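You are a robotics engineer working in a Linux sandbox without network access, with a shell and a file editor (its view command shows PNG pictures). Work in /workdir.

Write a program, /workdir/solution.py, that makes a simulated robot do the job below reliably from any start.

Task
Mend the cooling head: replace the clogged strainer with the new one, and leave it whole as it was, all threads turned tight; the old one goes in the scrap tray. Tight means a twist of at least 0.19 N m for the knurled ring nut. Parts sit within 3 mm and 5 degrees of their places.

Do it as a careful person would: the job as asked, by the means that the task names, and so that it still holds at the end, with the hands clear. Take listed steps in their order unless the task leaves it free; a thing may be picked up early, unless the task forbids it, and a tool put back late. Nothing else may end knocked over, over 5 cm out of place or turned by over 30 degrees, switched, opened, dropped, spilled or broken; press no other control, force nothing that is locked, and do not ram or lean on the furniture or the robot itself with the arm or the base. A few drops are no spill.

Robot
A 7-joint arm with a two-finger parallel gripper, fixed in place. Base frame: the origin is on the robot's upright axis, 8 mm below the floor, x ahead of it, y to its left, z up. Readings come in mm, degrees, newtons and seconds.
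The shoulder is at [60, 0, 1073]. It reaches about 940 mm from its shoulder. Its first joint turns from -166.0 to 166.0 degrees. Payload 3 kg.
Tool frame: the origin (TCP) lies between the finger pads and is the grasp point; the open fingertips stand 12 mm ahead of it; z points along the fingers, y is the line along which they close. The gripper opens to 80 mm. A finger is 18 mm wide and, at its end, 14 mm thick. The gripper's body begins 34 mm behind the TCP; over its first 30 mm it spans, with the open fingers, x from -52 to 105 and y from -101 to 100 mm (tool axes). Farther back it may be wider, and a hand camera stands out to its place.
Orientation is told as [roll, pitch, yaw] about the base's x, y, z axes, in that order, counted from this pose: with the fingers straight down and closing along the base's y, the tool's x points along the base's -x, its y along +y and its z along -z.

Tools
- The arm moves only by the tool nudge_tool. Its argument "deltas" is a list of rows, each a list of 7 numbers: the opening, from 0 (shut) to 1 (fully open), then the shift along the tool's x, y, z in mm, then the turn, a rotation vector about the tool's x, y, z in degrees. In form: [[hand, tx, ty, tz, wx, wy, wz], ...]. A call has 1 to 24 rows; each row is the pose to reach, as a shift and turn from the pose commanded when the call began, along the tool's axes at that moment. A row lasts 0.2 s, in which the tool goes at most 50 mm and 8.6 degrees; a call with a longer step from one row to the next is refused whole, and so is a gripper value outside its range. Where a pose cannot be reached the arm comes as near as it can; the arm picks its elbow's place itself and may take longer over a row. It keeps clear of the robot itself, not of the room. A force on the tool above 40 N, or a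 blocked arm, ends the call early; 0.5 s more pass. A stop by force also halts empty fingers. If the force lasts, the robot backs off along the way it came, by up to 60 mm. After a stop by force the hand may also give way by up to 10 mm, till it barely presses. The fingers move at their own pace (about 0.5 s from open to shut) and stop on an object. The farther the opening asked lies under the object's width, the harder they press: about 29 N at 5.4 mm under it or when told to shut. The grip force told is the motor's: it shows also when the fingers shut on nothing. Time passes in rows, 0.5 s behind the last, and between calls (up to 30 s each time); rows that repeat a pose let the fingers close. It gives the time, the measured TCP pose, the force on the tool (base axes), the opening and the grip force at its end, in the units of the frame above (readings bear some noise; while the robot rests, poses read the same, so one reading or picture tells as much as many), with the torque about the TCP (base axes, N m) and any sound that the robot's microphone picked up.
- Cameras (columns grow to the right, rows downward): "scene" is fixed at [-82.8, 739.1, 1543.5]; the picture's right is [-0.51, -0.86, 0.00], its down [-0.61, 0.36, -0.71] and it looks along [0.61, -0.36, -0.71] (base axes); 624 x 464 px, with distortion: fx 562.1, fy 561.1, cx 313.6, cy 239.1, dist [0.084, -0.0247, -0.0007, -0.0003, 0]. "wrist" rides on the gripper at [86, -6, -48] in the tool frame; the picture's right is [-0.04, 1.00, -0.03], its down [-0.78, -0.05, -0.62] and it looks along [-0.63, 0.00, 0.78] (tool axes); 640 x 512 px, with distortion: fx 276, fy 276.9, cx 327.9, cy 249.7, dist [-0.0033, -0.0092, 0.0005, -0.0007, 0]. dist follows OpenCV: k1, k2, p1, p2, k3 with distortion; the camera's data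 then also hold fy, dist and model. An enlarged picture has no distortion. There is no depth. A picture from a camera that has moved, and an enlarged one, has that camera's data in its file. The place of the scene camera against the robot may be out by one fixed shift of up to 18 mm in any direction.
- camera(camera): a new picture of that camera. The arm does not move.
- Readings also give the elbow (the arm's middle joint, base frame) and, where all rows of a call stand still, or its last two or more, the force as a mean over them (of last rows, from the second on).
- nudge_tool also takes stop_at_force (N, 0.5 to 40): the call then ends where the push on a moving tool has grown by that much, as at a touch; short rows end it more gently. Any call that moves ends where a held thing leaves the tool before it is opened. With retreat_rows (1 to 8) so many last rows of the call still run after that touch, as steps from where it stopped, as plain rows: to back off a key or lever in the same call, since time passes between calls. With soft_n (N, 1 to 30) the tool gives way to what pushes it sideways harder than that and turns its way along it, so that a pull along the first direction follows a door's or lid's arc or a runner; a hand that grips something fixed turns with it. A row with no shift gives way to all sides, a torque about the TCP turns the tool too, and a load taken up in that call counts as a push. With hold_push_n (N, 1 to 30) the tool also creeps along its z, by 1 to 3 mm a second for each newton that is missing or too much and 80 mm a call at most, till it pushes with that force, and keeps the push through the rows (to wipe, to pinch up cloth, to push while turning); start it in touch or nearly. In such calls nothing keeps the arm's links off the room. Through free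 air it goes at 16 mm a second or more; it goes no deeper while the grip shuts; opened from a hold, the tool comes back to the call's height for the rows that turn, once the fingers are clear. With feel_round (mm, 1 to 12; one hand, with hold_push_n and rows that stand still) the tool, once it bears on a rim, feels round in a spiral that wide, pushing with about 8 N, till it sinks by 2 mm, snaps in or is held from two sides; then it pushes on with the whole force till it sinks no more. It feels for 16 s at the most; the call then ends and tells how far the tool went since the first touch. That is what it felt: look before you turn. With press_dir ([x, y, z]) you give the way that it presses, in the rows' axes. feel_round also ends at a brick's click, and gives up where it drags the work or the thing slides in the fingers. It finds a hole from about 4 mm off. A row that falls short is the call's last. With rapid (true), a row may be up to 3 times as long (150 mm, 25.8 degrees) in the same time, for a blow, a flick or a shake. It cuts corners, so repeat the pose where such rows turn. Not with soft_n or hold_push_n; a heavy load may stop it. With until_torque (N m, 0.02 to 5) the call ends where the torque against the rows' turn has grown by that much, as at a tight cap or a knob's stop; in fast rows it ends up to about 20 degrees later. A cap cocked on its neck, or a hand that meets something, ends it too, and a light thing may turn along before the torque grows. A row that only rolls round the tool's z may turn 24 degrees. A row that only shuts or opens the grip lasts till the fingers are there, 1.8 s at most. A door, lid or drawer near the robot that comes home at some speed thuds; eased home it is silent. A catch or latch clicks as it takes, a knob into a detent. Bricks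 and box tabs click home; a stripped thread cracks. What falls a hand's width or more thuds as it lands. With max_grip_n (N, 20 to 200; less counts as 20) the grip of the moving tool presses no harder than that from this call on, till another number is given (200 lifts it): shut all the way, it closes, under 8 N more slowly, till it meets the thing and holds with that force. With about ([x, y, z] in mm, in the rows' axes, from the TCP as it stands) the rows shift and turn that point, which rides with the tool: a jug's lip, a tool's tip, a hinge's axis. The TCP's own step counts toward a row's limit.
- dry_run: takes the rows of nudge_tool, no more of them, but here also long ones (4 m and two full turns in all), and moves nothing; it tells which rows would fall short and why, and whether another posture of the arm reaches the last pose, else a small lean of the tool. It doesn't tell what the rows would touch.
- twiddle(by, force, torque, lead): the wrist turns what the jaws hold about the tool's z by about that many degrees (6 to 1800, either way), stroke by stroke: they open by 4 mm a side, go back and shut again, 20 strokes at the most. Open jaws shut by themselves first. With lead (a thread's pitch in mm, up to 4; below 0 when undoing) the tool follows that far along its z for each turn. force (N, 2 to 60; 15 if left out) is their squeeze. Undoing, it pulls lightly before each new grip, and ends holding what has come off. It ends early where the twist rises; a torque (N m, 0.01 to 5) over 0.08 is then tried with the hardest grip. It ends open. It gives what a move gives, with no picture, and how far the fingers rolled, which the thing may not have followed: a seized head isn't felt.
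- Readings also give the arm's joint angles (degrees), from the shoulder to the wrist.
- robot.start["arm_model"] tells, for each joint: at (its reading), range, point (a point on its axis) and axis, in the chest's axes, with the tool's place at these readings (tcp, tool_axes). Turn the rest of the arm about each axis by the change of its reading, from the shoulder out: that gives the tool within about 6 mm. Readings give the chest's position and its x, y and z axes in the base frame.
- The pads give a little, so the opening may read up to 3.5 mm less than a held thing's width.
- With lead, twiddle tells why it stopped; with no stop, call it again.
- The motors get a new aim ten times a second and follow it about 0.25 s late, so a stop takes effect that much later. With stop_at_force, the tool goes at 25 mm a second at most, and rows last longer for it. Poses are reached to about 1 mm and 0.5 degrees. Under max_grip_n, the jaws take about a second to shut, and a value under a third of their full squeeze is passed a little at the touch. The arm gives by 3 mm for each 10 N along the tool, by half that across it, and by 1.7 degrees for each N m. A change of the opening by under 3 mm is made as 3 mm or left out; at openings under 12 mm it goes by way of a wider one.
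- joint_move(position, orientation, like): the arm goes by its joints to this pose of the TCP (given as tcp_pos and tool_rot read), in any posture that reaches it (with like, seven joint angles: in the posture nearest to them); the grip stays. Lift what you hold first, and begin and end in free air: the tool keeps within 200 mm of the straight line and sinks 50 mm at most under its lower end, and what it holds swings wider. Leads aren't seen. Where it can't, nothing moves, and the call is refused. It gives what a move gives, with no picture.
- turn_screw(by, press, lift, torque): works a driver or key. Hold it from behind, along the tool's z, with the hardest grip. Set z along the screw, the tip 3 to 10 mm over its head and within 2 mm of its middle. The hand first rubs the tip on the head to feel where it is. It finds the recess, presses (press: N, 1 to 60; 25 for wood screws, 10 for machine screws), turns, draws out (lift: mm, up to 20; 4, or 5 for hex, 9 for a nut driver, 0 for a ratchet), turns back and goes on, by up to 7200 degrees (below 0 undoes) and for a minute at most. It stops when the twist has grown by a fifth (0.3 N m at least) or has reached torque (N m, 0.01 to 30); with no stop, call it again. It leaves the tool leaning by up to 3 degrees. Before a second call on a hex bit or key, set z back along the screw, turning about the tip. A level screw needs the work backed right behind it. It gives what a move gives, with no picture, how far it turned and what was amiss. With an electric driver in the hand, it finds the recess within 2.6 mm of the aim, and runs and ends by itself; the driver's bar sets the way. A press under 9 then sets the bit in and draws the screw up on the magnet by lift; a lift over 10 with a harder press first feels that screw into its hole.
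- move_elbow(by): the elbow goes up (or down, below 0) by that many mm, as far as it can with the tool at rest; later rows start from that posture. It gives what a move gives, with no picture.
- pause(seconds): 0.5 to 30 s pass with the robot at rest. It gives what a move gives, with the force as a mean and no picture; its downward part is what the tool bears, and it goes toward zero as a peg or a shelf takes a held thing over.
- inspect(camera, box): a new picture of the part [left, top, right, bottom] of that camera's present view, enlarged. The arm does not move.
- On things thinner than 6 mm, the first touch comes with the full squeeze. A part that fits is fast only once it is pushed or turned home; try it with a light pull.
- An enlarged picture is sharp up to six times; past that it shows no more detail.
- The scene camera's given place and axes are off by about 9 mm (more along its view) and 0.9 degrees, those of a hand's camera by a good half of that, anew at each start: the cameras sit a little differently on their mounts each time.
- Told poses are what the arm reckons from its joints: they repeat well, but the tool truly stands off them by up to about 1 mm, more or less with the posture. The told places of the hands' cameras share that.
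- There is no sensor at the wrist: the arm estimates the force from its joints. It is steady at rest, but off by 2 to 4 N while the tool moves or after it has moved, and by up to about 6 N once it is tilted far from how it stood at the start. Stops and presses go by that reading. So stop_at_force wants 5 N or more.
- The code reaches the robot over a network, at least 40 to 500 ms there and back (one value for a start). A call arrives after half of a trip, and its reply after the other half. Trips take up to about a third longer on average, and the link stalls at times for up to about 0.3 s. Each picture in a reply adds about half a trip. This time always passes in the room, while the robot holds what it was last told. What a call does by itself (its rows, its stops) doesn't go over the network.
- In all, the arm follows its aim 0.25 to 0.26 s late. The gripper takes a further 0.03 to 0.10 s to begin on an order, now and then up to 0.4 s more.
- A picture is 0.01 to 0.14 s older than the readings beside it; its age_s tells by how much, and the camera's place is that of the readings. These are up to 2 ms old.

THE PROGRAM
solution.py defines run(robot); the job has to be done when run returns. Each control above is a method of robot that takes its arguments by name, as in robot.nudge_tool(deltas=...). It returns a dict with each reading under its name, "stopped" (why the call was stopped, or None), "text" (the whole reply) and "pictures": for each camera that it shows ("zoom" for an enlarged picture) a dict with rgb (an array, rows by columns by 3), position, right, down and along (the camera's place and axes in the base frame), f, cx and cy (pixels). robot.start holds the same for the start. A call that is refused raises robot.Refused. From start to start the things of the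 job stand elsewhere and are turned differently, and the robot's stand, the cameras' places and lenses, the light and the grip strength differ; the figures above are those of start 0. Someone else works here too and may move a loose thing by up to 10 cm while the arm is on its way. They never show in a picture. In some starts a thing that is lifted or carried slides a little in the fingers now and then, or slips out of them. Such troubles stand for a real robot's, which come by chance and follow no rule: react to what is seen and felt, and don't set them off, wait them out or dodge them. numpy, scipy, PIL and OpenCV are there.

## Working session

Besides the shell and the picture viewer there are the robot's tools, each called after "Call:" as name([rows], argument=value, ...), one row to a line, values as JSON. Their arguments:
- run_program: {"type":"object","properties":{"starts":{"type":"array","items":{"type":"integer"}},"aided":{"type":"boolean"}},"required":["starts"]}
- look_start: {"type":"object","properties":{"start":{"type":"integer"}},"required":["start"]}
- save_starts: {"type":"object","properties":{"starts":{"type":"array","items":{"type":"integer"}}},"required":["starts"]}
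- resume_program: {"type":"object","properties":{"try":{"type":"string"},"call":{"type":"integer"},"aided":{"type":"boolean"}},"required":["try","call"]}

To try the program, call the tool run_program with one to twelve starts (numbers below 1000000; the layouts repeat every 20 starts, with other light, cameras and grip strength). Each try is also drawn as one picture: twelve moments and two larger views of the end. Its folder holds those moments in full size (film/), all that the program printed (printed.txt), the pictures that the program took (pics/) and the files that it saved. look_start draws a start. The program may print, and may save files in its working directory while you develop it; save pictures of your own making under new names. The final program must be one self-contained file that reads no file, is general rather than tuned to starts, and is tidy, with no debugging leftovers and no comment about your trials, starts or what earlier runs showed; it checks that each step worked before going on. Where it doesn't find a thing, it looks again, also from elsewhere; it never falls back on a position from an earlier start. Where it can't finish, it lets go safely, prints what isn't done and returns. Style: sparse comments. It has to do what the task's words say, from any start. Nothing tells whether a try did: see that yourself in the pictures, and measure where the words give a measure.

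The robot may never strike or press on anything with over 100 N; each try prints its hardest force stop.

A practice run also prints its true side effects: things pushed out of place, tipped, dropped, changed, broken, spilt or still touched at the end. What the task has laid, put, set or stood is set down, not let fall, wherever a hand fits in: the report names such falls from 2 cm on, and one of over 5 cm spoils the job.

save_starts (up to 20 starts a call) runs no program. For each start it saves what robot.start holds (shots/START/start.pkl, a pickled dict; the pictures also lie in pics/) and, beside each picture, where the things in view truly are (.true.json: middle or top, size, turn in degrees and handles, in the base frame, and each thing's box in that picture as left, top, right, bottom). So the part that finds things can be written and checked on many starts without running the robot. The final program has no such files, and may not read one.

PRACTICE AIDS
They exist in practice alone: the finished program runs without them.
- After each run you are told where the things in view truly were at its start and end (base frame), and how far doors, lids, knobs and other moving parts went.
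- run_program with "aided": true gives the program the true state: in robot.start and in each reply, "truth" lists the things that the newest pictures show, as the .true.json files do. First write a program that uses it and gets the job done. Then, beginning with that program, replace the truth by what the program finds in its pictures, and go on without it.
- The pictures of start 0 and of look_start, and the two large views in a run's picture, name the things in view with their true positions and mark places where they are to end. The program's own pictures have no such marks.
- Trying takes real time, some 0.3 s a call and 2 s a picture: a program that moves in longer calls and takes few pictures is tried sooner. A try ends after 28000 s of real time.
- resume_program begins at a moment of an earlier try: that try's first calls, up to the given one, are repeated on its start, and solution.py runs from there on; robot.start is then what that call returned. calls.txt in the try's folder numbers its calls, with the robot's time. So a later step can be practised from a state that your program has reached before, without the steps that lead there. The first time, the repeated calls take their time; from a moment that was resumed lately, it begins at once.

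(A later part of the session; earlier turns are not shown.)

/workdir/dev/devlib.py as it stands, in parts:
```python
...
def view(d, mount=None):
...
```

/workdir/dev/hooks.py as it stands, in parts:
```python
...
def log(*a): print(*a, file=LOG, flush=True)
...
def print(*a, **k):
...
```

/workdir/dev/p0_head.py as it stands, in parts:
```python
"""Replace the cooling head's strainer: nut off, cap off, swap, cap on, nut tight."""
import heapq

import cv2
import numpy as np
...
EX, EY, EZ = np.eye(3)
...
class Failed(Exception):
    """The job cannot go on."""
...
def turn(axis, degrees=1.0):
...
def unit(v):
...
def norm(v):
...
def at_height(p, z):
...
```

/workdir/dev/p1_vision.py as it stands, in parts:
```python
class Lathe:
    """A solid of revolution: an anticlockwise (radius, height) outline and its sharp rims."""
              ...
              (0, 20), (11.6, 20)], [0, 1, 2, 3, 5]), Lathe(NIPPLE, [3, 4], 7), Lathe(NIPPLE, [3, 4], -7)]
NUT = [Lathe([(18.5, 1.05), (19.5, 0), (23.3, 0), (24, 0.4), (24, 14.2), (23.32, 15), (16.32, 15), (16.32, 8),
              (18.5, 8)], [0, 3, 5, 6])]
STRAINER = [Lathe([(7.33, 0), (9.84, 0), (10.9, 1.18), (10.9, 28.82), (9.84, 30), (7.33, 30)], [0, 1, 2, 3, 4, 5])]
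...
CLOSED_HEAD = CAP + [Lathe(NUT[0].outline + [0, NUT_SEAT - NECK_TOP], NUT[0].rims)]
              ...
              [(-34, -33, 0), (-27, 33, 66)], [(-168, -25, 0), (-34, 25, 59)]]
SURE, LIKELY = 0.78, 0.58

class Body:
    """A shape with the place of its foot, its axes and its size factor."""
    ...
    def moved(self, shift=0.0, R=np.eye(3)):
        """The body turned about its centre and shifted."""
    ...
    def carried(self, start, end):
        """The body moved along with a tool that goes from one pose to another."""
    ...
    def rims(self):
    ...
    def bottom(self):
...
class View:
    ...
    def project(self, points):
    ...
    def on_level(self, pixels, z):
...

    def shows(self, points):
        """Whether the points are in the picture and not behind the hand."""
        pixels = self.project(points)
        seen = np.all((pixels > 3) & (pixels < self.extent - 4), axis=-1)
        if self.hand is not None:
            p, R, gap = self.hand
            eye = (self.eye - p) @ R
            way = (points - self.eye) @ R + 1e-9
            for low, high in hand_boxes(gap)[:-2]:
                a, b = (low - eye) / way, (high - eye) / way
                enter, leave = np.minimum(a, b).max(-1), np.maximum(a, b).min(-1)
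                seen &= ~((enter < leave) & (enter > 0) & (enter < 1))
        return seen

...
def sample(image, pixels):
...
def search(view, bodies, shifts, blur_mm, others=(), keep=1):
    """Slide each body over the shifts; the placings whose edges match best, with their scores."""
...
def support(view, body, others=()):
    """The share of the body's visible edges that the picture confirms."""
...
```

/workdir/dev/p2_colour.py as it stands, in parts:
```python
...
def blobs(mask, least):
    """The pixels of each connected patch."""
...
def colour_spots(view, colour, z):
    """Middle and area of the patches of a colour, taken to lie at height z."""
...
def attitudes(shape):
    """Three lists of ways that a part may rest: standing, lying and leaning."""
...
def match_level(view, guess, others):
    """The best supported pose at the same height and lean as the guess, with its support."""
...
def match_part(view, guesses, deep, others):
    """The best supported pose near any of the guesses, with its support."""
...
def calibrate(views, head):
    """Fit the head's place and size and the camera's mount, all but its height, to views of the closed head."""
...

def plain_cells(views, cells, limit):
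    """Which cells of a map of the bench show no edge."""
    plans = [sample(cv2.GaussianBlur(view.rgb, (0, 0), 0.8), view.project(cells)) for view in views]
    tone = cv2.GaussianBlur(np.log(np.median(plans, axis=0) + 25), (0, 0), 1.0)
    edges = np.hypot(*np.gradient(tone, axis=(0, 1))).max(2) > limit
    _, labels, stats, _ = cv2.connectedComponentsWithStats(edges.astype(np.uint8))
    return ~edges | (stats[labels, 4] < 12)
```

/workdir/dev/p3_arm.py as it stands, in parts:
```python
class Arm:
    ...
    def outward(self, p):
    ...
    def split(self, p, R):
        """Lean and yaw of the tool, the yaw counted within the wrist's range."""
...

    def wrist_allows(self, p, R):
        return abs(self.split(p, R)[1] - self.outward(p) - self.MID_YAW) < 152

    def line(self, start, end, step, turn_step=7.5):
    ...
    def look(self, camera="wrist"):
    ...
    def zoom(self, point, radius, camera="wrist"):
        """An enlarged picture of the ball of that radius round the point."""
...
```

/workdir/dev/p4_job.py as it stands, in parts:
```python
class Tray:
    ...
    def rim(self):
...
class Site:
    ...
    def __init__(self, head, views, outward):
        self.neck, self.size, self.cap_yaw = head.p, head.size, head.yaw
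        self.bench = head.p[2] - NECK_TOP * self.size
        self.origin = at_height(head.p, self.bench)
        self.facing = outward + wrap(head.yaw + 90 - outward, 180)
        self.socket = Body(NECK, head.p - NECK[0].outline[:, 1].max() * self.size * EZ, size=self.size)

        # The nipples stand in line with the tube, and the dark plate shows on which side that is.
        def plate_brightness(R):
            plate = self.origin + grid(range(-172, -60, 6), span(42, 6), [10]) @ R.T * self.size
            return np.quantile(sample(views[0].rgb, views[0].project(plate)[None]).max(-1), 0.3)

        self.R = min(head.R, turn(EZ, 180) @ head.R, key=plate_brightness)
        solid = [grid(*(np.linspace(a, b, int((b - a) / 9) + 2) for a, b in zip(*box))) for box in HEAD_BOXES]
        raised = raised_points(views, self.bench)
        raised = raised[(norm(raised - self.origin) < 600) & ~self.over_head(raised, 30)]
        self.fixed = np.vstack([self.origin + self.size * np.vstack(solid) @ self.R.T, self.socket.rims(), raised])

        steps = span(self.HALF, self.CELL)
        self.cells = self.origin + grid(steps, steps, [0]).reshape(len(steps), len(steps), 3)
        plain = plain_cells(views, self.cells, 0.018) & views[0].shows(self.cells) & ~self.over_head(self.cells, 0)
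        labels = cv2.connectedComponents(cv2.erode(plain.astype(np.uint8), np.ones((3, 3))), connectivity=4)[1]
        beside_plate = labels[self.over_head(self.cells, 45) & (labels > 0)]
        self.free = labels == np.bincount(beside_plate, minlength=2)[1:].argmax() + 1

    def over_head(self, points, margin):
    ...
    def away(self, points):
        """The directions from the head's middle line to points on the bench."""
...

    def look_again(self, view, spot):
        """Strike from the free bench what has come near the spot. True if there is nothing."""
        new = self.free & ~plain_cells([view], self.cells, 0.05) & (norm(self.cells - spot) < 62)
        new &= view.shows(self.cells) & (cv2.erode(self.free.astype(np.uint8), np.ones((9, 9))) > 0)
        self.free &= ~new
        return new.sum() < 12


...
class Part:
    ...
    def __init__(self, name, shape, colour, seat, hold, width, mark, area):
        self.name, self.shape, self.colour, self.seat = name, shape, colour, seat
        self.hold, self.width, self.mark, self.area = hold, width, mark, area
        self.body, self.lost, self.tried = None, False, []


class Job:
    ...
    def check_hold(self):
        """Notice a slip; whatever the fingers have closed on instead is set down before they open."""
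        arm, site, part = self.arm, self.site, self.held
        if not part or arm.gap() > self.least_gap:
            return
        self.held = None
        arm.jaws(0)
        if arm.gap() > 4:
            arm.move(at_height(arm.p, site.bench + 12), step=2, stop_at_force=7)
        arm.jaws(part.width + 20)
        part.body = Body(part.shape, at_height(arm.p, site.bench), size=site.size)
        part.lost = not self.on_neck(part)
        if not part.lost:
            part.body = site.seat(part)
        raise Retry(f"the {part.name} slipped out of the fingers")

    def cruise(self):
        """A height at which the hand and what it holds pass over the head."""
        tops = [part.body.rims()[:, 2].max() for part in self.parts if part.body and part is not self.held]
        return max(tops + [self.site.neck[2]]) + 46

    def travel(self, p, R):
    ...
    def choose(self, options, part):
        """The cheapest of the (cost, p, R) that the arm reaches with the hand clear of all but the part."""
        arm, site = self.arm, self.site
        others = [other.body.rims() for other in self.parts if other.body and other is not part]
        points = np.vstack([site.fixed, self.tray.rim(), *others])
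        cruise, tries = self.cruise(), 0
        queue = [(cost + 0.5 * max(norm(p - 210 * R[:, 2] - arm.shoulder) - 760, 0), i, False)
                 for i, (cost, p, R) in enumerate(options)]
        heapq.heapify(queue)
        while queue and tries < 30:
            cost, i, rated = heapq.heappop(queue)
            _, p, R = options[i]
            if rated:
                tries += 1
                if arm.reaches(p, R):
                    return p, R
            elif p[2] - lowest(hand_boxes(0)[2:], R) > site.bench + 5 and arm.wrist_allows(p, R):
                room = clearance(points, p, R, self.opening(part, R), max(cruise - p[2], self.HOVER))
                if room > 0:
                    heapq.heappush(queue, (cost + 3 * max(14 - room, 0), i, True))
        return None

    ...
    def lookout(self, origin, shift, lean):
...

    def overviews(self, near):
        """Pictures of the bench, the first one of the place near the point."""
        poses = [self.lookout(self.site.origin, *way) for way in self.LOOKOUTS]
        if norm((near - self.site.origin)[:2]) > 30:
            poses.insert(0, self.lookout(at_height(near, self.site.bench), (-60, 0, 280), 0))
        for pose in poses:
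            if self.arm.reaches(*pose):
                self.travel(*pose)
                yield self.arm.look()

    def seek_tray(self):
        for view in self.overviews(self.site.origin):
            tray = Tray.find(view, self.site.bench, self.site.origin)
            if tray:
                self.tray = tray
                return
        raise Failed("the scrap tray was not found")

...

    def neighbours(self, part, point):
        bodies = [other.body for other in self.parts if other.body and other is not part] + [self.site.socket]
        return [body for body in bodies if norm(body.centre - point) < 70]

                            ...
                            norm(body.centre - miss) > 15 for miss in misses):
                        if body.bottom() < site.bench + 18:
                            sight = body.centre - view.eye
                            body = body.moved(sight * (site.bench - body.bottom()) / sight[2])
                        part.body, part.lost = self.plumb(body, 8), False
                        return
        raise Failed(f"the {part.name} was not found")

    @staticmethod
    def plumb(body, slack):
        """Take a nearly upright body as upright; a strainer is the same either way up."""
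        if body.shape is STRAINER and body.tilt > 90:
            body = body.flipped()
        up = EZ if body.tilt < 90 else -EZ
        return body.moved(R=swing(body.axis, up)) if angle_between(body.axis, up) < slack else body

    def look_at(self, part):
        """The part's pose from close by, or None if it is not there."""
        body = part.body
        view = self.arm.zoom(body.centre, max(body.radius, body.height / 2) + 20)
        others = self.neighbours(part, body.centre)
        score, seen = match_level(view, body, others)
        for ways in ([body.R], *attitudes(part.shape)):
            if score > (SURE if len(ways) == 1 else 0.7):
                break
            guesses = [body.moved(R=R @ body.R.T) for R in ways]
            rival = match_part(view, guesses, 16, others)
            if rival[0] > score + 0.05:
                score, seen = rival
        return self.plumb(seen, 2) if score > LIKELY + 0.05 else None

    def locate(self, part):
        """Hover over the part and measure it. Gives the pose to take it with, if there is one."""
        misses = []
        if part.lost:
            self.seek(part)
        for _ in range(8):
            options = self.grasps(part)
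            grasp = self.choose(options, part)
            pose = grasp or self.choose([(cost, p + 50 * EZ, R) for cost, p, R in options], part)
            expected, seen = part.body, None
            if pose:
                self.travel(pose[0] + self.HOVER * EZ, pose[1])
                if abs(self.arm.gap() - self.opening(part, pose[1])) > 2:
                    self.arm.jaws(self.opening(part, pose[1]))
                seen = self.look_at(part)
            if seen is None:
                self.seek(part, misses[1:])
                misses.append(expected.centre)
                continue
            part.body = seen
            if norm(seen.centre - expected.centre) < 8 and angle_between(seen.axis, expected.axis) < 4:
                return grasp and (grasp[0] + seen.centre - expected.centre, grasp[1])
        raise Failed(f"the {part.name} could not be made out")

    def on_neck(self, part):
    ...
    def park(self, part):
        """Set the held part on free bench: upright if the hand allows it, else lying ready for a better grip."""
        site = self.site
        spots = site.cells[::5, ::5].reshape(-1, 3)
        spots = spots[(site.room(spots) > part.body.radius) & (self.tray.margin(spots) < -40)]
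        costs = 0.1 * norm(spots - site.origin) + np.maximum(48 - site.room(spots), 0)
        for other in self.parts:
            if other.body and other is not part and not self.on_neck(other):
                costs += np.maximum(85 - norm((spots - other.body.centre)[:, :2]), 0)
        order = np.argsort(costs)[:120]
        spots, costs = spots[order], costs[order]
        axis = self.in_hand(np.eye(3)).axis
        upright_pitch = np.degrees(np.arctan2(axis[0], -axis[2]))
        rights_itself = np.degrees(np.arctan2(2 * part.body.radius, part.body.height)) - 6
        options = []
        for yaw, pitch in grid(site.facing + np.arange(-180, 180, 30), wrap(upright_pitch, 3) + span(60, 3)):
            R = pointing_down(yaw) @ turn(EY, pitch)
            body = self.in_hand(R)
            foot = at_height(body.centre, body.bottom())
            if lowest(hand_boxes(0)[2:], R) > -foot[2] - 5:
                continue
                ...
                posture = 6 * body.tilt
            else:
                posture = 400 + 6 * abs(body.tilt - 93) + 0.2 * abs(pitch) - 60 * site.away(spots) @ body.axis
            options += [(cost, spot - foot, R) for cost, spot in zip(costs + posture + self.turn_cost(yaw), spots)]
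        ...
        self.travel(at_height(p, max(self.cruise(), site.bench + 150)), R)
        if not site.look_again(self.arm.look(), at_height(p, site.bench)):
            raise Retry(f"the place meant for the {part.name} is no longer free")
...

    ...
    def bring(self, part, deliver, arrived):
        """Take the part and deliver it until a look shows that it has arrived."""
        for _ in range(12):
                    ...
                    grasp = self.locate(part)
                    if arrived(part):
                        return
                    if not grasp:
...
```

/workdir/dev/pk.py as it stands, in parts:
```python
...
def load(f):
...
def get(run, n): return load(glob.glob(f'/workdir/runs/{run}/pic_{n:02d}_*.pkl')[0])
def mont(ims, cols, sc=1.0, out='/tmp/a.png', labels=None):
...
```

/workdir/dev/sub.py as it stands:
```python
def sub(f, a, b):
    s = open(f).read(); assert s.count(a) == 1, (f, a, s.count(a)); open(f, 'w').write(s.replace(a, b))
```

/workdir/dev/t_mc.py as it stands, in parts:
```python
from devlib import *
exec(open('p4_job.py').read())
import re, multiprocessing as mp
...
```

```bash
cd /workdir/dev; cat > t_nut2.py <<'E'
from devlib import *
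import re
def nut(z,rims,ro=23.4): return [Lathe([(18.6,1.1),(19.9,0),(ro,0),(24,z),(24,14.2),(23.32,15),(16.32,15),(16.32,10),(18.6,10)],rims)]
cases=[]
for r in sorted(glob.glob('/workdir/runs/013*'))[1:]:
    s=pickle.load(open(r+'/site.pkl','rb')); L=open(r+'/log.txt').read().split('\n')
    k=0
    for a,b in zip(L,L[1:]):
        m=re.search(r'pic (\d+) .*look_at',a); n=re.search(r'match_level (\S+) <\[(.*?)\] bot (\S+)',b)
        if m and n:
            c=np.array(n[2].split(),float)
            if c[2]-float(n[3])<9 and float(n[1])>0.65 and c[2]<s['bench']+20 and k<1:
                k+=1; cases.append((view(get(r.split('/')[-1],int(m[1]))),c,s['size'],0))
s=pickle.load(open('/workdir/runs/015_start0/site.pkl','rb'))
cases+=[(view(get('015_start0',n)),np.array([575,293.5,s['bench']+7.5*s['size']]),s['size'],180) for n in (22,26,27)]
for name,sh in (('old',NUT),('.4 12356',nut(.4,[1,2,3,5,6])),('.4 1356',nut(.4,[1,3,5,6])),('1.2 1256',nut(1.2,[1,2,5,6])),('1.2 01256',nut(1.2,[0,1,2,5,6])),('.8 01356',nut(.8,[0,1,3,5,6])),('1.2 12567',nut(1.2,[1,2,5,6,7]))):
    out=[]
    for v,c,size,t in cases:
        row=[]
        for tt in (t,180-t):
            b=Body(sh,[0,0,0],turn(EX,tt),size); b=b.moved(c-b.centre); row.append(max(match_level(v,b,[])[0],match_part(v,[b],16,[])[0]))
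        out.append(row)
    out=np.array(out); print(name,'\n',out.T)
E
python3 t_nut2.py
```

```text
old 
 [[0.8  0.83 0.79 0.82 0.76 0.8  0.82 0.81 0.8  0.79 0.81 0.57 0.62 0.68]
 [0.49 0.47 0.52 0.49 0.53 0.47 0.49 0.5  0.53 0.52 0.48 0.54 0.71 0.6 ]]
.4 12356 
 [[0.8  0.82 0.78 0.81 0.72 0.78 0.82 0.77 0.77 0.78 0.82 0.74 0.79 0.79]
 [0.46 0.44 0.44 0.47 0.51 0.46 0.48 0.49 0.5  0.48 0.5  0.65 0.72 0.66]]
.4 1356 
 [[0.8  0.82 0.78 0.81 0.72 0.78 0.82 0.77 0.77 0.78 0.82 0.61 0.67 0.72]
 [0.46 0.45 0.5  0.49 0.53 0.46 0.48 0.48 0.48 0.48 0.49 0.65 0.72 0.66]]
1.2 1256 
 [[0.79 0.8  0.76 0.78 0.77 0.77 0.79 0.79 0.78 0.78 0.87 0.82 0.84 0.86]
 [0.47 0.42 0.52 0.49 0.54 0.49 0.51 0.5  0.54 0.52 0.53 0.48 0.73 0.69]]
1.2 01256 
 [[0.79 0.81 0.76 0.78 0.8  0.78 0.81 0.82 0.8  0.8  0.89 0.8  0.79 0.84]
 [0.38 0.36 0.38 0.38 0.44 0.36 0.4  0.4  0.35 0.41 0.4  0.53 0.71 0.63]]
.8 01356 
 [[0.78 0.8  0.78 0.78 0.8  0.78 0.8  0.78 0.78 0.78 0.86 0.69 0.69 0.74]
 [0.36 0.27 0.31 0.3  0.32 0.26 0.27 0.29 0.35 0.37 0.34 0.54 0.69 0.63]]
1.2 12567 
 [[0.72 0.72 0.68 0.7  0.72 0.69 0.74 0.72 0.72 0.69 0.8  0.72 0.67 0.8 ]
 [0.46 0.43 0.47 0.48 0.51 0.47 0.48 0.48 0.55 0.49 0.47 0.6  0.64 0.67]]
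```

```bash
cd /workdir; W=250 dev/lg 015_start12 -B3 'arm was stopped'; W=200 dev/lg 015_start12 '^> (choose|look_in|look_again|match_held)|!!' | grep -A24 'new strainer slipped' | cut -c1-120; W=200 dev/lg 015_start5 '^> (choose|look_in|look_again|match_held)|!!|dry' | grep -A10 'new strainer slipped' | cut -c1-190
```

```text
> choose [648.13 20.27 737.18] [-0. 32.8 80.9] (0.3s)
 #229 park/travel/_send_drop t 349.9 p [617.5 -216.6 869.4] rot [0 33 171] F [0.2 0.7 -2.1] gap 22.3 34.5 
 #230 park/travel/_send_drop t 352.9 p [616.6 -215.7 871.9] rot [-0.6 23.8 124.9] F [-0.1 -0.1 -2] gap 22.3 33.7 [out of reach approached as far as the arm can: row 11 (row 11: joint 5 6 at its end (1 is at the shoulder); short by 2.0 mm and 7.0 degr
!! Trying again: the arm was stopped on its way.
!! Trying again: the new strainer slipped out of the fingers.
> choose [ 638.2 -349.01 736.38] [ 0. 30. -138.] (0.0s)
> match_held 0.80 <[ 642.34 -344.57 756.21] bot 744.8 tilt 90.0 yaw -48.4> (0.2s)
> look_in_hand False (0.2s)
> choose [648.15 50.39 736.82] [ 0. 32.9 80.9] (0.2s)
> look_again False (0.1s)
!! Trying again: the place meant for the new strainer is no longer free.
> match_held 0.82 <[646.4 43.32 865.13] bot 852.9 tilt 93.1 yaw -179.2> (0.2s)
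> look_in_hand False (0.2s)
> choose [574.65 60.17 737.15] [ 0. 32.9 110.9] (0.2s)
> look_again False (0.1s)
!! Trying again: the place meant for the new strainer is no longer free.
> match_held 0.83 <[576.45 54.08 865. ] bot 852.8 tilt 93.1 yaw -149.6> (0.2s)
> look_in_hand False (0.2s)
> choose [561.81 18.08 737.07] [ 0. 32.8 140.9] (0.2s)
> look_again False (0.1s)
!! Trying again: the place meant for the new strainer is no longer free.
> match_held 0.80 <[566.67 13.92 864.94] bot 852.8 tilt 93.0 yaw -119.9> (0.2s)
> look_in_hand False (0.2s)
> choose [530.48 -35.15 737.23] [ 0. 32.9 170.9] (0.2s)
> look_again False (0.1s)
!! Trying again: the place meant for the new strainer is no longer free.
> match_held 0.84 <[537.13 -36.29 864.71] bot 852.5 tilt 93.1 yaw -89.3> (0.2s)
> look_in_hand False (0.2s)
> choose [648.13 20.27 737.18] [-0. 32.8 80.9] (0.3s)
!! Trying again: the new strainer slipped out of the fingers.
 #194 dry every row is in reach
> choose [164.67 698.81 820.35] [ 0. 0. 90.2] (0.0s)
 #199 dry every row is in reach
 #208 dry would fall short: row 2 (row 2: the arm is stretched; short by 129.0 mm and 11.0 degrees; no clear posture reaches the last pose from here)
 #209 dry would fall short: row 2 (row 2: the arm is stretched; short by 122.0 mm and 12.0 degrees; no clear posture reaches the last pose from here)
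 #210 dry would fall short: row 2 (row 2: the arm is stretched; short by 122.0 mm and 12.0 degrees; no clear posture reaches the last pose from here)
 #211 dry would fall short: row 2 (row 2: the arm is stretched; short by 145.0 mm and 14.0 degrees; no clear posture reaches the last pose from here)
 #212 dry would fall short: row 2 (row 2: the arm is stretched; short by 105.0 mm and 9.0 degrees; no clear posture reaches the last pose from here)
 #213 dry would fall short: row 2 (row 2: the arm is stretched; short by 105.0 mm and 9.0 degrees; no clear posture reaches the last pose from here)
 #214 dry would fall short: row 2 (row 2: the arm is stretched; short by 158.0 mm and 18.0 degrees; no clear posture reaches the last pose from here)
```

```bash
cd /workdir/dev; python3 - <<'E'
from sub import sub
f='p4_job.py'
sub('p1_vision.py', '''NUT = [Lathe([(18.5, 1.05), (19.5, 0), (23.3, 0), (24, 0.4), (24, 14.2), (23.32, 15), (16.32, 15), (16.32, 8),
              (18.5, 8)], [0, 3, 5, 6])]''', '''NUT = [Lathe([(18.6, 1.1), (19.9, 0), (23.4, 0), (24, 1.2), (24, 14.2), (23.32, 15), (16.32, 15), (16.32, 10),
              (18.6, 10)], [0, 1, 2, 5, 6])]''')
sub(f, 'posture = 400 + 6 * abs(body.tilt - 93) + 0.2 * abs(pitch) - 60 * site.away(spots) @ body.axis',
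       'posture = 400 + 6 * max(abs(body.tilt - 93), 6) + abs(pitch) - 60 * site.away(spots) @ body.axis')
sub(f, '''        queue = [(cost + 0.5 * max(norm(p - 210 * R[:, 2] - arm.shoulder) - 760, 0), i, False)
                 for i, (cost, p, R) in enumerate(options)]
''', '''        queue = [(cost + 0.5 * arm.stretch(p, R), i, False) for i, (cost, p, R) in enumerate(options)]
''')
sub(f, 'arm.wrist_allows(p, R)', 'arm.may_reach(p, R)')
sub('p3_arm.py', '''    def wrist_allows(self, p, R):
        return abs(self.split(p, R)[1] - self.outward(p) - self.MID_YAW) < 152
''', '''    def stretch(self, p, R):
        """How far the wrist is beyond an easy reach."""
        return max(norm(p - 210 * R[:, 2] - self.shoulder) - 760, 0)

    def may_reach(self, p, R):
        return self.stretch(p, R) < 60 and abs(self.split(p, R)[1] - self.outward(p) - self.MID_YAW) < 152
''')
E
cat > t_diff.py <<'E'
from devlib import *
exec(open('p4_job.py').read())
def plan(view, cells):
    return np.log(sample(cv2.GaussianBlur(view.rgb, (0, 0), 1.0), view.project(cells)).astype(np.float32) + 25)
ims=[];L=[]
for r in sorted(glob.glob('/workdir/runs/01[345]*')):
    s=pickle.load(open(r+'/site.pkl','rb')); ds=[load(f) for f in sorted(glob.glob(r+'/pic_??_camera.pkl'))]
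    ds=[d for d in ds if 'seek/overviews' in d['who']]
    same=[d for d in ds[1:] if norm(np.array(d['position'])-ds[0]['position'])<5]
    for d in same[:1]:
        a,b=view(ds[0]),view(d); c=s['cells']
        diff=plan(b,c)-plan(a,c); seen=a.shows(c)&b.shows(c)
        diff=abs(diff-np.median(diff[seen],axis=0)).max(-1)*seen
        im=sample(b.rgb,b.project(c)); m=cv2.morphologyEx((diff>0.1).astype(np.uint8),cv2.MORPH_OPEN,np.ones((3,3)))
        im[m>0]=[255,0,255]; ims.append(im); L.append(r[-11:])
mont(ims,5,0.5,labels=L)
E
python3 t_diff.py
```

```text
(no output)
```

View /tmp/a.png

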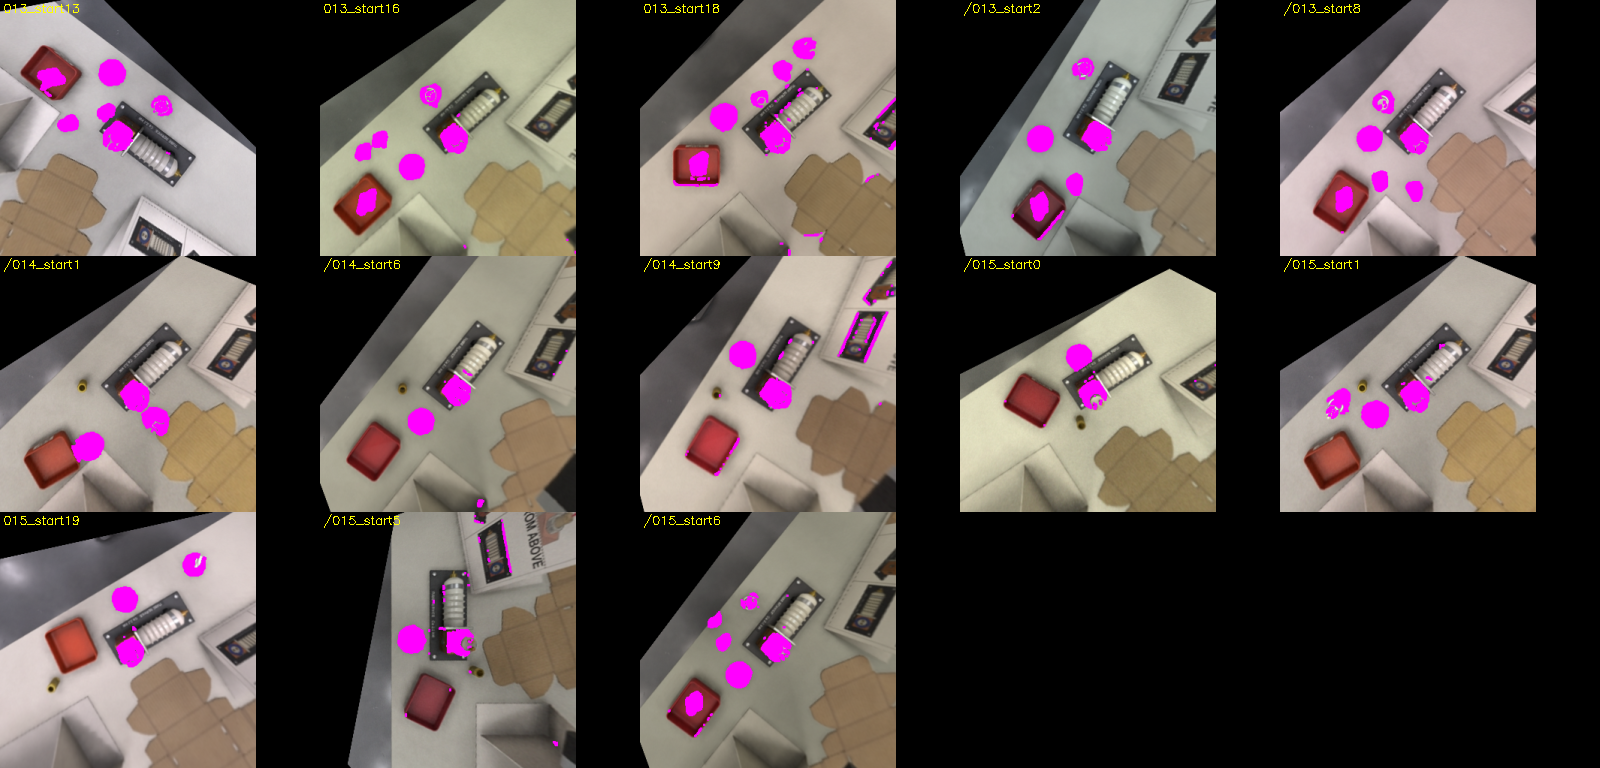

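```bash
cd /workdir/dev; python3 - <<'E'
from sub import sub
f='p4_job.py'
sub('p1_vision.py', '''    def shows(self, points):''', '''    def passes(self, points, others):
        """How near the lines of sight to the points pass by other points."""
        return norm(np.cross(unit(points - self.eye), others - self.eye))

    def past(self, points, bodies):
        """Whether the points are seen, and well clear of the bodies."""
        clear = [self.passes(points, b.centre) > np.hypot(b.radius, b.height / 2) + 7 for b in bodies]
        return np.all([self.shows(points), *clear], axis=0)

    def shows(self, points):''')
sub('p2_colour.py', '''def plain_cells(views, cells, limit):
    """Which cells of a map of the bench show no edge."""
    plans = [sample(cv2.GaussianBlur(view.rgb, (0, 0), 0.8), view.project(cells)) for view in views]
    tone = cv2.GaussianBlur(np.log(np.median(plans, axis=0) + 25), (0, 0), 1.0)
''', '''def cell_tones(view, cells):
    """The picture laid out on a map of the bench."""
    return np.log(sample(cv2.GaussianBlur(view.rgb, (0, 0), 0.8), view.project(cells)) + 25.0)


def plain_cells(views, cells, limit):
    """Which cells of a map of the bench show no edge."""
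    tone = cv2.GaussianBlur(np.median([cell_tones(view, cells) for view in views], axis=0), (0, 0), 1.0)
''')
sub(f, '''        raised = raised[(norm(raised - self.origin) < 600) & ~self.over_head(raised, 30)]
        self.fixed = np.vstack([self.origin + self.size * np.vstack(solid) @ self.R.T, self.socket.rims(), raised])
''', '''        self.tall = raised[(norm(raised - self.origin) < 600) & ~self.over_head(raised, 30)]
        self.fixed = np.vstack([self.origin + self.size * np.vstack(solid) @ self.R.T, self.socket.rims(), self.tall])
        self.first_view = None
''')
sub(f, '''    def look_again(self, view, spot):
        """Strike from the free bench what has come near the spot. True if there is nothing."""
        new = self.free & ~plain_cells([view], self.cells, 0.05) & (norm(self.cells - spot) < 62)
        new &= view.shows(self.cells) & (cv2.erode(self.free.astype(np.uint8), np.ones((9, 9))) > 0)
        self.free &= ~new
        return new.sum() < 12
''', '''    def look_again(self, view, spot, known):
        """Strike from the free bench what has come near the spot. True if there is nothing."""
        new = ~plain_cells([view], self.cells, 0.05) & (norm(self.cells - spot) < 55)
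        new &= view.past(self.cells, known) & (cv2.erode(self.free.astype(np.uint8), np.ones((9, 9))) > 0)
        self.free &= ~new
        return new.sum() < 12

    def changes(self, view, known, z):
        """Middles of the patches that differ from the first view, taken to lie at height z."""
        first = self.first_view = self.first_view or view
        closed = Body(CLOSED_HEAD, self.neck - 8 * EZ, size=self.size)
        seen = view.past(self.cells, known) & first.past(self.cells, [closed])
        shift = cell_tones(view, self.cells) - cell_tones(first, self.cells)
        changed = seen & (abs(shift - np.median(shift[self.free], axis=0)).max(-1) > 0.1)
        patches = blobs(cv2.morphologyEx(changed.astype(np.uint8), cv2.MORPH_OPEN, np.ones((4, 4))), 60)
        middles = [self.origin + at_height(cells.mean(0)[::-1] * self.CELL - self.HALF, 0)
                   for cells in patches if len(cells) < 1500]
        return [view.on_level(view.project(middle), z) for middle in middles]
''')
sub(f, '''        if not site.look_again(self.arm.look(), at_height(p, site.bench)):''',
'''        known = [*self.others(part), part.body.carried(self.held_at, self.arm.pose())]
        if not site.look_again(self.arm.look(), at_height(p, site.bench), known):''')
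sub(f, '''        others = [other.body.rims() for other in self.parts if other.body and other is not part]
        points = np.vstack([site.fixed, self.tray.rim(), *others])
''', '''        points = np.vstack([site.fixed, self.tray.rim(), *(body.rims() for body in self.others(part))])
''')
sub(f, '''        tops = [part.body.rims()[:, 2].max() for part in self.parts if part.body and part is not self.held]
        return max(tops + [self.site.neck[2]]) + 46
''', '''        return max(body.rims()[:, 2].max() for body in self.others(self.held)) + 46
''')
sub(f, '''        for other in self.parts:
            if other.body and other is not part and not self.on_neck(other):
                costs += np.maximum(85 - norm((spots - other.body.centre)[:, :2]), 0)
''', '''        costs += sum(np.maximum(90 - norm(spots - body.centre), 0) for body in self.others(part))
''')
sub(f, ', self.socket.rims(), self.tall])', ', self.tall])')
a=open(f).read(); i=a.index('    def neighbours(self'); j=a.index('    @staticmethod\n    def plumb')
a=a[:i]+'''    def others(self, part):
        return [other.body for other in self.parts if other.body and other is not part] + [self.site.socket]

    def neighbours(self, part, point):
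        return [body for body in self.others(part) if norm(body.centre - point) < 70]

    def leads(self, part, view):
        """The likeliest places of the part, each with the height over its foot that it stands for."""
        site, z = self.site, self.site.bench + 25
        last = view.project(part.body.centre if part.body else site.neck)
        spots = [(0.5, point, part.shape[0].outline[:, 1].max() / 2) for point in site.changes(view, self.others(part), z)]
        spots += [(abs(np.log(area / part.area)), point, part.mark)
                  for point, area in colour_spots(view, part.colour, z) if 0.12 < area / part.area < 4]
        leads = []
        for _, point, mark in sorted(spots, key=lambda spot: spot[0] + norm(view.project(spot[1]) - last) / 100):
            in_the_open = norm(point - site.origin) < 550 and view.passes(point, site.tall).min(initial=99) > 8
            if in_the_open and all(norm(point - other) > 10 for other, _ in leads):
                leads.append((point, mark))
        return leads[:6]

    def seek(self, part, misses=()):
        """Search the bench for the part: standing first, then lying, then leaning."""
        site = self.site
        for view in self.overviews():
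            leads, close_ups = self.leads(part, view), {}
            for ways, (i, (point, mark)) in itertools.product(attitudes(part.shape), enumerate(leads)):
                if i not in close_ups:
                    close_ups[i] = self.arm.zoom(point, 50)
                guesses = [Body(part.shape, point - mark * site.size * R[:, 2], R, site.size) for R in ways]
                deep = 85 if site.over_head(point, 50) else 20
                score, body = match_part(close_ups[i], guesses, deep, self.neighbours(part, point))
                height, sight = body.bottom() - site.bench, body.centre - view.eye
                on_head = height > 6 and site.over_head(body.centre, 10)
                if not on_head:
                    body = body.moved(-height * sight / sight[2])
                if score > FOUND and (on_head or abs(height) < 25) and all(norm(body.centre - p) > 15 for p in misses):
                    part.body = self.plumb(body, 8)
                    return
        raise Failed(f"the {part.name} was not found")

'''+a[j:]
open(f,'w').write(a)
sub(f, '''    def overviews(self, near):
        """Pictures of the bench, the first one of the place near the point."""
        poses = [self.lookout(self.site.origin, *way) for way in self.LOOKOUTS]
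        if norm((near - self.site.origin)[:2]) > 30:
            poses.insert(0, self.lookout(at_height(near, self.site.bench), (-60, 0, 280), 0))
        for pose in poses:
''','''    def overviews(self):
        for shift, lean in self.LOOKOUTS:
            pose = self.lookout(self.site.origin, shift, lean)
''')
sub(f, 'self.overviews(self.site.origin)', 'self.overviews()')
sub(f, 'score > LIKELY + 0.05 else None', 'score > FOUND else None')
sub(f, 'SURE if len(ways) == 1 else 0.7', 'SURE if len(ways) < 3 else 0.7')
sub('p1_vision.py', 'SURE, LIKELY = 0.78, 0.58', '# Shares of a model\'s edges that a picture has to confirm.\nSURE, FOUND, LIKELY = 0.78, 0.64, 0.58')
sub('p0_head.py', 'import heapq\n', 'import heapq\nimport itertools\n')
sub(f, 'self.body, self.lost, self.tried', 'self.body, self.fell, self.tried')
sub(f, '''        part.lost = not self.on_neck(part)
        if not part.lost:
''', '''        part.fell = True
        if self.on_neck(part):
''')
sub(f, 'if part.lost:', 'if part.fell and not self.on_neck(part):')
sub(f, '''        self.held = None
        for _ in range(3):''', '''        self.held, part.fell = None, False
        for _ in range(3):''')
sub(f, '''                    if arrived(part):
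''', '''                    if arrived(part) and not (part.fell and grasp and deliver != self.park):
''')
sub(f, '"""Take the part and deliver it until a look shows that it has arrived."""', '"""Take the part and deliver it until a look shows that it has arrived, and not by a fall."""')
E
grep -n "lost" p4_job.py; cat > t_cal.py <<'E'
from devlib import *
import re
for r in sorted(glob.glob('/workdir/runs/013*'))[:6]:
    L=open(r+'/log.txt').read()
    ds=[d for d in (load(f) for f in sorted(glob.glob(r+'/pic_[01]?_inspect.pkl'))) if 'measure_head/zoom' in d['who']]
    m=re.search(r'> calibrate <\[(.*?)\] bot (\S+) tilt \S+ yaw (\S+) s (\S+)> (\[.*?\])',L)
    h=Body(CLOSED_HEAD,[0,0,0],turn(EZ,float(m[3])),1.03); h=h.moved(np.array(m[1].split(),float)-h.centre)
    vs=[view(d,np.zeros(6)) for d in ds]
    b,mt=calibrate(vs,h); print(r[-8:],b.centre-h.centre,round(b.size-float(m[4]),4),np.array([support(v,b) for v in vs]))
E
python3 t_cal.py; ./build hooks.py inject.py
```

```text
3_start1 [0.02 0.   0.07] 0.0016 [0.82 0.86 0.87 0.84 0.84 0.87]
_start10 [-0.   -0.01  0.02] 0.0014 [0.75 0.87 0.82 0.83 0.81 0.79]
_start11 [-0.01  0.   -0.01] 0.001 [0.83 0.87 0.85 0.42 0.84 0.87]
_start13 [0.01 0.   0.01] 0.0013 [0.81 0.87 0.85 0.86 0.86 0.58]
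_start14 [-0.   -0.01 -0.05] 0.001 [0.85 0.86 0.83 0.86 0.83 0.88]
_start16 [-0.01 -0.    0.02] 0.002 [0.78 0.84 0.83 0.76 0.83 0.85]
```

Call:
run_program(starts=[0,19,12,7,8,10], aided=true)

```text
start 0: the program crashed; ended at 344 s after 127 calls; force stops 0; side effects: ts nut on the floor; picture: runs/016_start0/film.png
truly, at the start (base frame, mm): new strainer middle [743.0, 298.0, 743.0], turned 171.0 degrees; water cap middle [651.0, 318.0, 821.0], turned -57.0 degrees; knurled ring nut middle [651.0, 318.0, 801.0], turned -57.0 degrees; scrap tray top [685.0, 175.0, 732.0], turned -121.0 degrees
truly, at the end (base frame, mm): new strainer middle [743.0, 298.0, 743.0], turned 171.0 degrees; water cap middle [651.0, 318.0, 821.0], turned -57.0 degrees; knurled ring nut middle [271.0, 351.0, 15.0], turned 168.0 degrees; scrap tray top [685.0, 175.0, 732.0], turned -121.0 degrees; scrap tray middle [685.0, 175.0, 741.0], turned -121.0 degrees; brown mailer tuck flap middle [821.0, 394.0, 729.0], turned to -0.0 degrees (shut 90.0, open 0.0)
truly, parts that move: brown mailer tuck flap turns from 90 (shut) to 0 (open) degrees: -0 at the start, -0 to -0 on the way, -0 at the end; brown mailer right lid wing turns from 90 (shut) to 0 (open) degrees: 0 at the start, 0 to 0 on the way, 0 at the end; brown mailer lid turns from 90 (shut) to 0 (open) degrees: -0 at the start, -0 to -0 on the way, -0 at the end; brown mailer left lid wing turns from 90 (shut) to 0 (open) degrees: 0 at the start, 0 to 0 on the way, 0 at the end; brown mailer right back ear turns from 90 (shut) to 0 (open) degrees: 0 at the start, 0 to 0 on the way, 0 at the end; brown mailer back wall turns from 90 (shut) to 0 (open) degrees: -0 at the start, -0 to -0 on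 the way, -0 at the end; brown mailer left back ear turns from 90 (shut) to 0 (open) degrees: 0 at the start, 0 to 0 on the way, 0 at the end; brown mailer right outer wall turns from 90 (shut) to 0 (open) degrees: -0 at the start, -0 to -0 on the way, -0 at the end
Trying again: the ring nut slipped out of the fingers.
Stopped: the ring nut was not found. Not done: take the ring nut off; take the cap off; put the clogged strainer in the tray; fit the new strainer; refit the cap and tighten the ring nut.
Traceback (most recent call last):
  File "solution.py", line 1445, in run
    if s: pickle.dump({k: v for k, v in s.__dict__.items() if k != 'socket'}, open('site.pkl', 'wb'))
          ~~~~~~~~~~~^^^^^^^^^^^^^^^^^^^^^^^^^^^^^^^^^^^^^^^^^^^^^^^^^^^^^^^^^^^^^^^^^^^^^^^^^^^^^^^^
_pickle.PicklingError: Can't pickle <class '<run_path>.View'>: import of module '<run_path>' failed

start 19: the program crashed; ended at 482 s after 174 calls; force stops 0; side effects: ts cap on the floor; picture: runs/016_start19/film.png
truly, at the start (base frame, mm): new strainer middle [819.0, -46.0, 739.0], turned 128.0 degrees; water cap middle [710.0, 147.0, 817.0], turned -60.0 degrees; knurled ring nut middle [710.0, 147.0, 798.0], turned -60.0 degrees; scrap tray top [716.0, 3.0, 728.0], turned 24.0 degrees
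truly, at the end (base frame, mm): new strainer middle [819.0, -46.0, 739.0], turned 128.0 degrees; water cap middle [772.0, -121.0, 20.0], turned 2.0 degrees; knurled ring nut middle [599.0, 137.0, 732.0], turned -94.0 degrees; clogged strainer middle [710.0, 147.0, 799.0], turned -60.0 degrees; scrap tray top [716.0, 3.0, 728.0], turned 24.0 degrees; scrap tray middle [716.0, 3.0, 738.0], turned 24.0 degrees; brown mailer tuck flap middle [811.0, 216.0, 726.0], turned to -0.0 degrees (shut 90.0, open 0.0)
truly, parts that move: brown mailer tuck flap turns from 90 (shut) to 0 (open) degrees: -0 at the start, -0 to -0 on the way, -0 at the end; brown mailer lid turns from 90 (shut) to 0 (open) degrees: -0 at the start, -0 to -0 on the way, -0 at the end; brown mailer left lid wing turns from 90 (shut) to 0 (open) degrees: 0 at the start, 0 to 0 on the way, 0 at the end; brown mailer right lid wing turns from 90 (shut) to 0 (open) degrees: 0 at the start, 0 to 0 on the way, 0 at the end; brown mailer back wall turns from 90 (shut) to 0 (open) degrees: -0 at the start, -0 to -0 on the way, -0 at the end; brown mailer left back ear turns from 90 (shut) to 0 (open) degrees: 0 at the start, 0 to 0 on the way, 0 at the end; brown mailer right back ear turns from 90 (shut) to 0 (open) degrees: 0 at the start, 0 to 0 on the way, 0 at the end; brown mailer left outer wall turns from 90 (shut) to 0 (open) degrees: -0 at the start, -0 to -0 on the way, -0 at the end
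Trying again: the cap slipped out of the fingers.
Stopped: the cap was not found. Not done: take the cap off; put the clogged strainer in the tray; fit the new strainer; refit the cap and tighten the ring nut.
Traceback (most recent call last):
  File "solution.py", line 1445, in run
    if s: pickle.dump({k: v for k, v in s.__dict__.items() if k != 'socket'}, open('site.pkl', 'wb'))
          ~~~~~~~~~~~^^^^^^^^^^^^^^^^^^^^^^^^^^^^^^^^^^^^^^^^^^^^^^^^^^^^^^^^^^^^^^^^^^^^^^^^^^^^^^^^
_pickle.PicklingError: Can't pickle <class '<run_path>.View'>: import of module '<run_path>' failed

start 12: the program crashed; ended at 1059 s after 412 calls; force stops 0; side effects: ts nut on the floor; picture: runs/016_start12/film.png
truly, at the start (base frame, mm): new strainer middle [620.0, -363.0, 736.0], turned 93.0 degrees; water cap middle [617.0, -216.0, 819.0], turned -99.0 degrees; knurled ring nut middle [617.0, -216.0, 799.0], turned -99.0 degrees; scrap tray top [502.0, -412.0, 724.0], turned -19.0 degrees
truly, at the end (base frame, mm): water cap middle [617.0, -216.0, 819.0], turned -99.0 degrees; clogged strainer middle [504.0, -394.0, 735.0], turned 81.0 degrees; scrap tray top [503.0, -412.0, 724.0], turned -19.0 degrees; scrap tray middle [503.0, -412.0, 733.0], turned -19.0 degrees; brown mailer tuck flap middle [738.0, -259.0, 721.0], turned to -0.0 degrees (shut 90.0, open 0.0)
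truly, parts that move: brown mailer tuck flap turns from 90 (shut) to 0 (open) degrees: -0 at the start, -0 to -0 on the way, -0 at the end; brown mailer lid turns from 90 (shut) to 0 (open) degrees: -0 at the start, -0 to -0 on the way, -0 at the end; brown mailer right lid wing turns from 90 (shut) to 0 (open) degrees: 0 at the start, 0 to 0 on the way, 0 at the end; brown mailer left lid wing turns from 90 (shut) to 0 (open) degrees: 0 at the start, 0 to 0 on the way, 0 at the end; brown mailer back wall turns from 90 (shut) to 0 (open) degrees: -0 at the start, -0 to -0 on the way, -0 at the end; brown mailer right back ear turns from 90 (shut) to 0 (open) degrees: 0 at the start, 0 to 0 on the way, 0 at the end; brown mailer left back ear turns from 90 (shut) to 0 (open) degrees: 0 at the start, 0 to 0 on the way, 0 at the end; brown mailer right outer wall turns from 90 (shut) to 0 (open) degrees: -0 at the start, -0 to -0 on the way, -0 at the end
Trying again: the clogged strainer slipped out of the fingers.
Trying again: the new strainer slipped out of the fingers.
Trying again: the ring nut slipped out of the fingers.
Stopped: the ring nut could not be made out. Not done: refit the cap and tighten the ring nut.
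Traceback (most recent call last):
  File "solution.py", line 1445, in run
    if s: pickle.dump({k: v for k, v in s.__dict__.items() if k != 'socket'}, open('site.pkl', 'wb'))
          ~~~~~~~~~~~^^^^^^^^^^^^^^^^^^^^^^^^^^^^^^^^^^^^^^^^^^^^^^^^^^^^^^^^^^^^^^^^^^^^^^^^^^^^^^^^
_pickle.PicklingError: Can't pickle <class '<run_path>.View'>: import of module '<run_path>' failed

start 7: the program crashed; ended at 715 s after 448 calls; force stops 0; side effects: none; picture: runs/016_start7/film.png
truly, at the start (base frame, mm): new strainer middle [562.0, 205.0, 733.0], turned 19.0 degrees; water cap middle [637.0, 247.0, 814.0], turned -52.0 degrees; knurled ring nut middle [637.0, 247.0, 794.0], turned -52.0 degrees; scrap tray top [777.0, 32.0, 721.0], turned -35.0 degrees
truly, at the end (base frame, mm): water cap middle [638.0, 248.0, 814.0], turned 127.0 degrees; knurled ring nut middle [637.0, 247.0, 794.0], turned -27.0 degrees; clogged strainer middle [774.0, 33.0, 736.0], turned -52.0 degrees; scrap tray top [778.0, 32.0, 721.0], turned -35.0 degrees; scrap tray middle [778.0, 32.0, 730.0], turned -35.0 degrees
truly, parts that move: brown mailer tuck flap turns from 90 (shut) to 0 (open) degrees: -0 at the start, -0 to -0 on the way, -0 at the end; brown mailer lid turns from 90 (shut) to 0 (open) degrees: -0 at the start, -0 to -0 on the way, -0 at the end; brown mailer right lid wing turns from 90 (shut) to 0 (open) degrees: 0 at the start, 0 to 0 on the way, 0 at the end; brown mailer left lid wing turns from 90 (shut) to 0 (open) degrees: 0 at the start, 0 to 0 on the way, 0 at the end; brown mailer back wall turns from 90 (shut) to 0 (open) degrees: -0 at the start, -0 to -0 on the way, -0 at the end; brown mailer right back ear turns from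 90 (shut) to 0 (open) degrees: 0 at the start, 0 to 0 on the way, 0 at the end; brown mailer left back ear turns from 90 (shut) to 0 (open) degrees: 0 at the start, 0 to 0 on the way, 0 at the end; brown mailer right outer wall turns from 90 (shut) to 0 (open) degrees: -0 at the start, -0 to -0 on the way, -0 at the end
Trying again: the cap slipped out of the fingers.
Trying again: the ring nut slipped out of the fingers.
Done: the new strainer is in, the head is closed and tight, the old strainer is in the tray.
Traceback (most recent call last):
  File "solution.py", line 1445, in run
    if s: pickle.dump({k: v for k, v in s.__dict__.items() if k != 'socket'}, open('site.pkl', 'wb'))
          ~~~~~~~~~~~^^^^^^^^^^^^^^^^^^^^^^^^^^^^^^^^^^^^^^^^^^^^^^^^^^^^^^^^^^^^^^^^^^^^^^^^^^^^^^^^
_pickle.PicklingError: Can't pickle <class '<run_path>.View'>: import of module '<run_path>' failed

start 8: the program crashed; ended at 934 s after 441 calls; force stops 0; side effects: none; picture: runs/016_start8/film.png
truly, at the start (base frame, mm): new strainer middle [753.0, 318.0, 735.0], turned -12.0 degrees; water cap middle [619.0, 394.0, 813.0], turned -42.0 degrees; knurled ring nut middle [619.0, 394.0, 793.0], turned -42.0 degrees; scrap tray top [800.0, 221.0, 724.0], turned -34.0 degrees
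truly, at the end (base frame, mm): water cap middle [620.0, 395.0, 813.0], turned -42.0 degrees; knurled ring nut middle [668.0, 219.0, 728.0], turned -60.0 degrees; clogged strainer middle [810.0, 222.0, 735.0], turned -131.0 degrees; scrap tray top [811.0, 217.0, 724.0], turned -30.0 degrees; brown mailer tuck flap middle [689.0, 502.0, 722.0], turned to -0.0 degrees (shut 90.0, open 0.0); scrap tray middle [811.0, 217.0, 734.0], turned -30.0 degrees
truly, parts that move: brown mailer tuck flap turns from 90 (shut) to 0 (open) degrees: -0 at the start, -0 to -0 on the way, -0 at the end; brown mailer lid turns from 90 (shut) to 0 (open) degrees: -0 at the start, -0 to -0 on the way, -0 at the end; brown mailer left lid wing turns from 90 (shut) to 0 (open) degrees: 0 at the start, 0 to 0 on the way, 0 at the end; brown mailer right lid wing turns from 90 (shut) to 0 (open) degrees: 0 at the start, 0 to 0 on the way, 0 at the end; brown mailer back wall turns from 90 (shut) to 0 (open) degrees: -0 at the start, -0 to -0 on the way, -0 at the end; brown mailer left back ear turns from 90 (shut) to 0 (open) degrees: 0 at the start, 0 to 0 on the way, 0 at the end; brown mailer right back ear turns from 90 (shut) to 0 (open) degrees: 0 at the start, 0 to 0 on the way, 0 at the end; brown mailer left outer wall turns from 90 (shut) to 0 (open) degrees: -0 at the start, -0 to -0 on the way, -0 at the end
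Trying again: the cap slipped out of the fingers.
Trying again: the clogged strainer slipped out of the fingers.
Trying again: the clogged strainer slipped out of the fingers.
Trying again: the arm was stopped on its way.
Trying again: the new strainer slipped out of the fingers.
Trying again: the ring nut slipped out of the fingers.
Trying again: the arm was stopped on its way.
Stopped: the hand cannot get at the ring nut. Not done: refit the cap and tighten the ring nut.
Traceback (most recent call last):
  File "solution.py", line 1445, in run
    if s: pickle.dump({k: v for k, v in s.__dict__.items() if k != 'socket'}, open('site.pkl', 'wb'))
          ~~~~~~~~~~~^^^^^^^^^^^^^^^^^^^^^^^^^^^^^^^^^^^^^^^^^^^^^^^^^^^^^^^^^^^^^^^^^^^^^^^^^^^^^^^^
_pickle.PicklingError: Can't pickle <class '<run_path>.View'>: import of module '<run_path>' failed

start 10: the program crashed; ended at 500 s after 281 calls; force stops 0; side effects: none; picture: runs/016_start10/film.png
truly, at the start (base frame, mm): new strainer middle [647.0, 205.0, 741.0], turned -113.0 degrees; water cap middle [667.0, 328.0, 825.0], turned -54.0 degrees; knurled ring nut middle [667.0, 328.0, 804.0], turned -54.0 degrees; scrap tray top [703.0, 134.0, 729.0], turned 113.0 degrees; scrap tray middle [703.0, 134.0, 739.0], turned 113.0 degrees
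truly, at the end (base frame, mm): water cap middle [667.0, 328.0, 825.0], turned -54.0 degrees; knurled ring nut middle [667.0, 328.0, 804.0], turned 164.0 degrees; clogged strainer middle [705.0, 133.0, 745.0], turned -69.0 degrees; scrap tray top [703.0, 134.0, 729.0], turned 113.0 degrees; scrap tray middle [703.0, 134.0, 739.0], turned 113.0 degrees
truly, parts that move: brown mailer tuck flap turns from 90 (shut) to 0 (open) degrees: -0 at the start, -0 to -0 on the way, -0 at the end; brown mailer right lid wing turns from 90 (shut) to 0 (open) degrees: 0 at the start, 0 to 0 on the way, 0 at the end; brown mailer lid turns from 90 (shut) to 0 (open) degrees: -0 at the start, -0 to -0 on the way, -0 at the end; brown mailer left lid wing turns from 90 (shut) to 0 (open) degrees: 0 at the start, 0 to 0 on the way, 0 at the end; brown mailer back wall turns from 90 (shut) to 0 (open) degrees: -0 at the start, -0 to -0 on the way, -0 at the end; brown mailer right back ear turns from 90 (shut) to 0 (open) degrees: 0 at the start, 0 to 0 on the way, 0 at the end; brown mailer left back ear turns from 90 (shut) to 0 (open) degrees: 0 at the start, 0 to 0 on the way, 0 at the end
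Trying again: the cap slipped out of the fingers.
Done: the new strainer is in, the head is closed and tight, the old strainer is in the tray.
Traceback (most recent call last):
  File "solution.py", line 1445, in run
    if s: pickle.dump({k: v for k, v in s.__dict__.items() if k != 'socket'}, open('site.pkl', 'wb'))
          ~~~~~~~~~~~^^^^^^^^^^^^^^^^^^^^^^^^^^^^^^^^^^^^^^^^^^^^^^^^^^^^^^^^^^^^^^^^^^^^^^^^^^^^^^^^
_pickle.PicklingError: Can't pickle <class '<run_path>.View'>: import of module '<run_path>' failed
```

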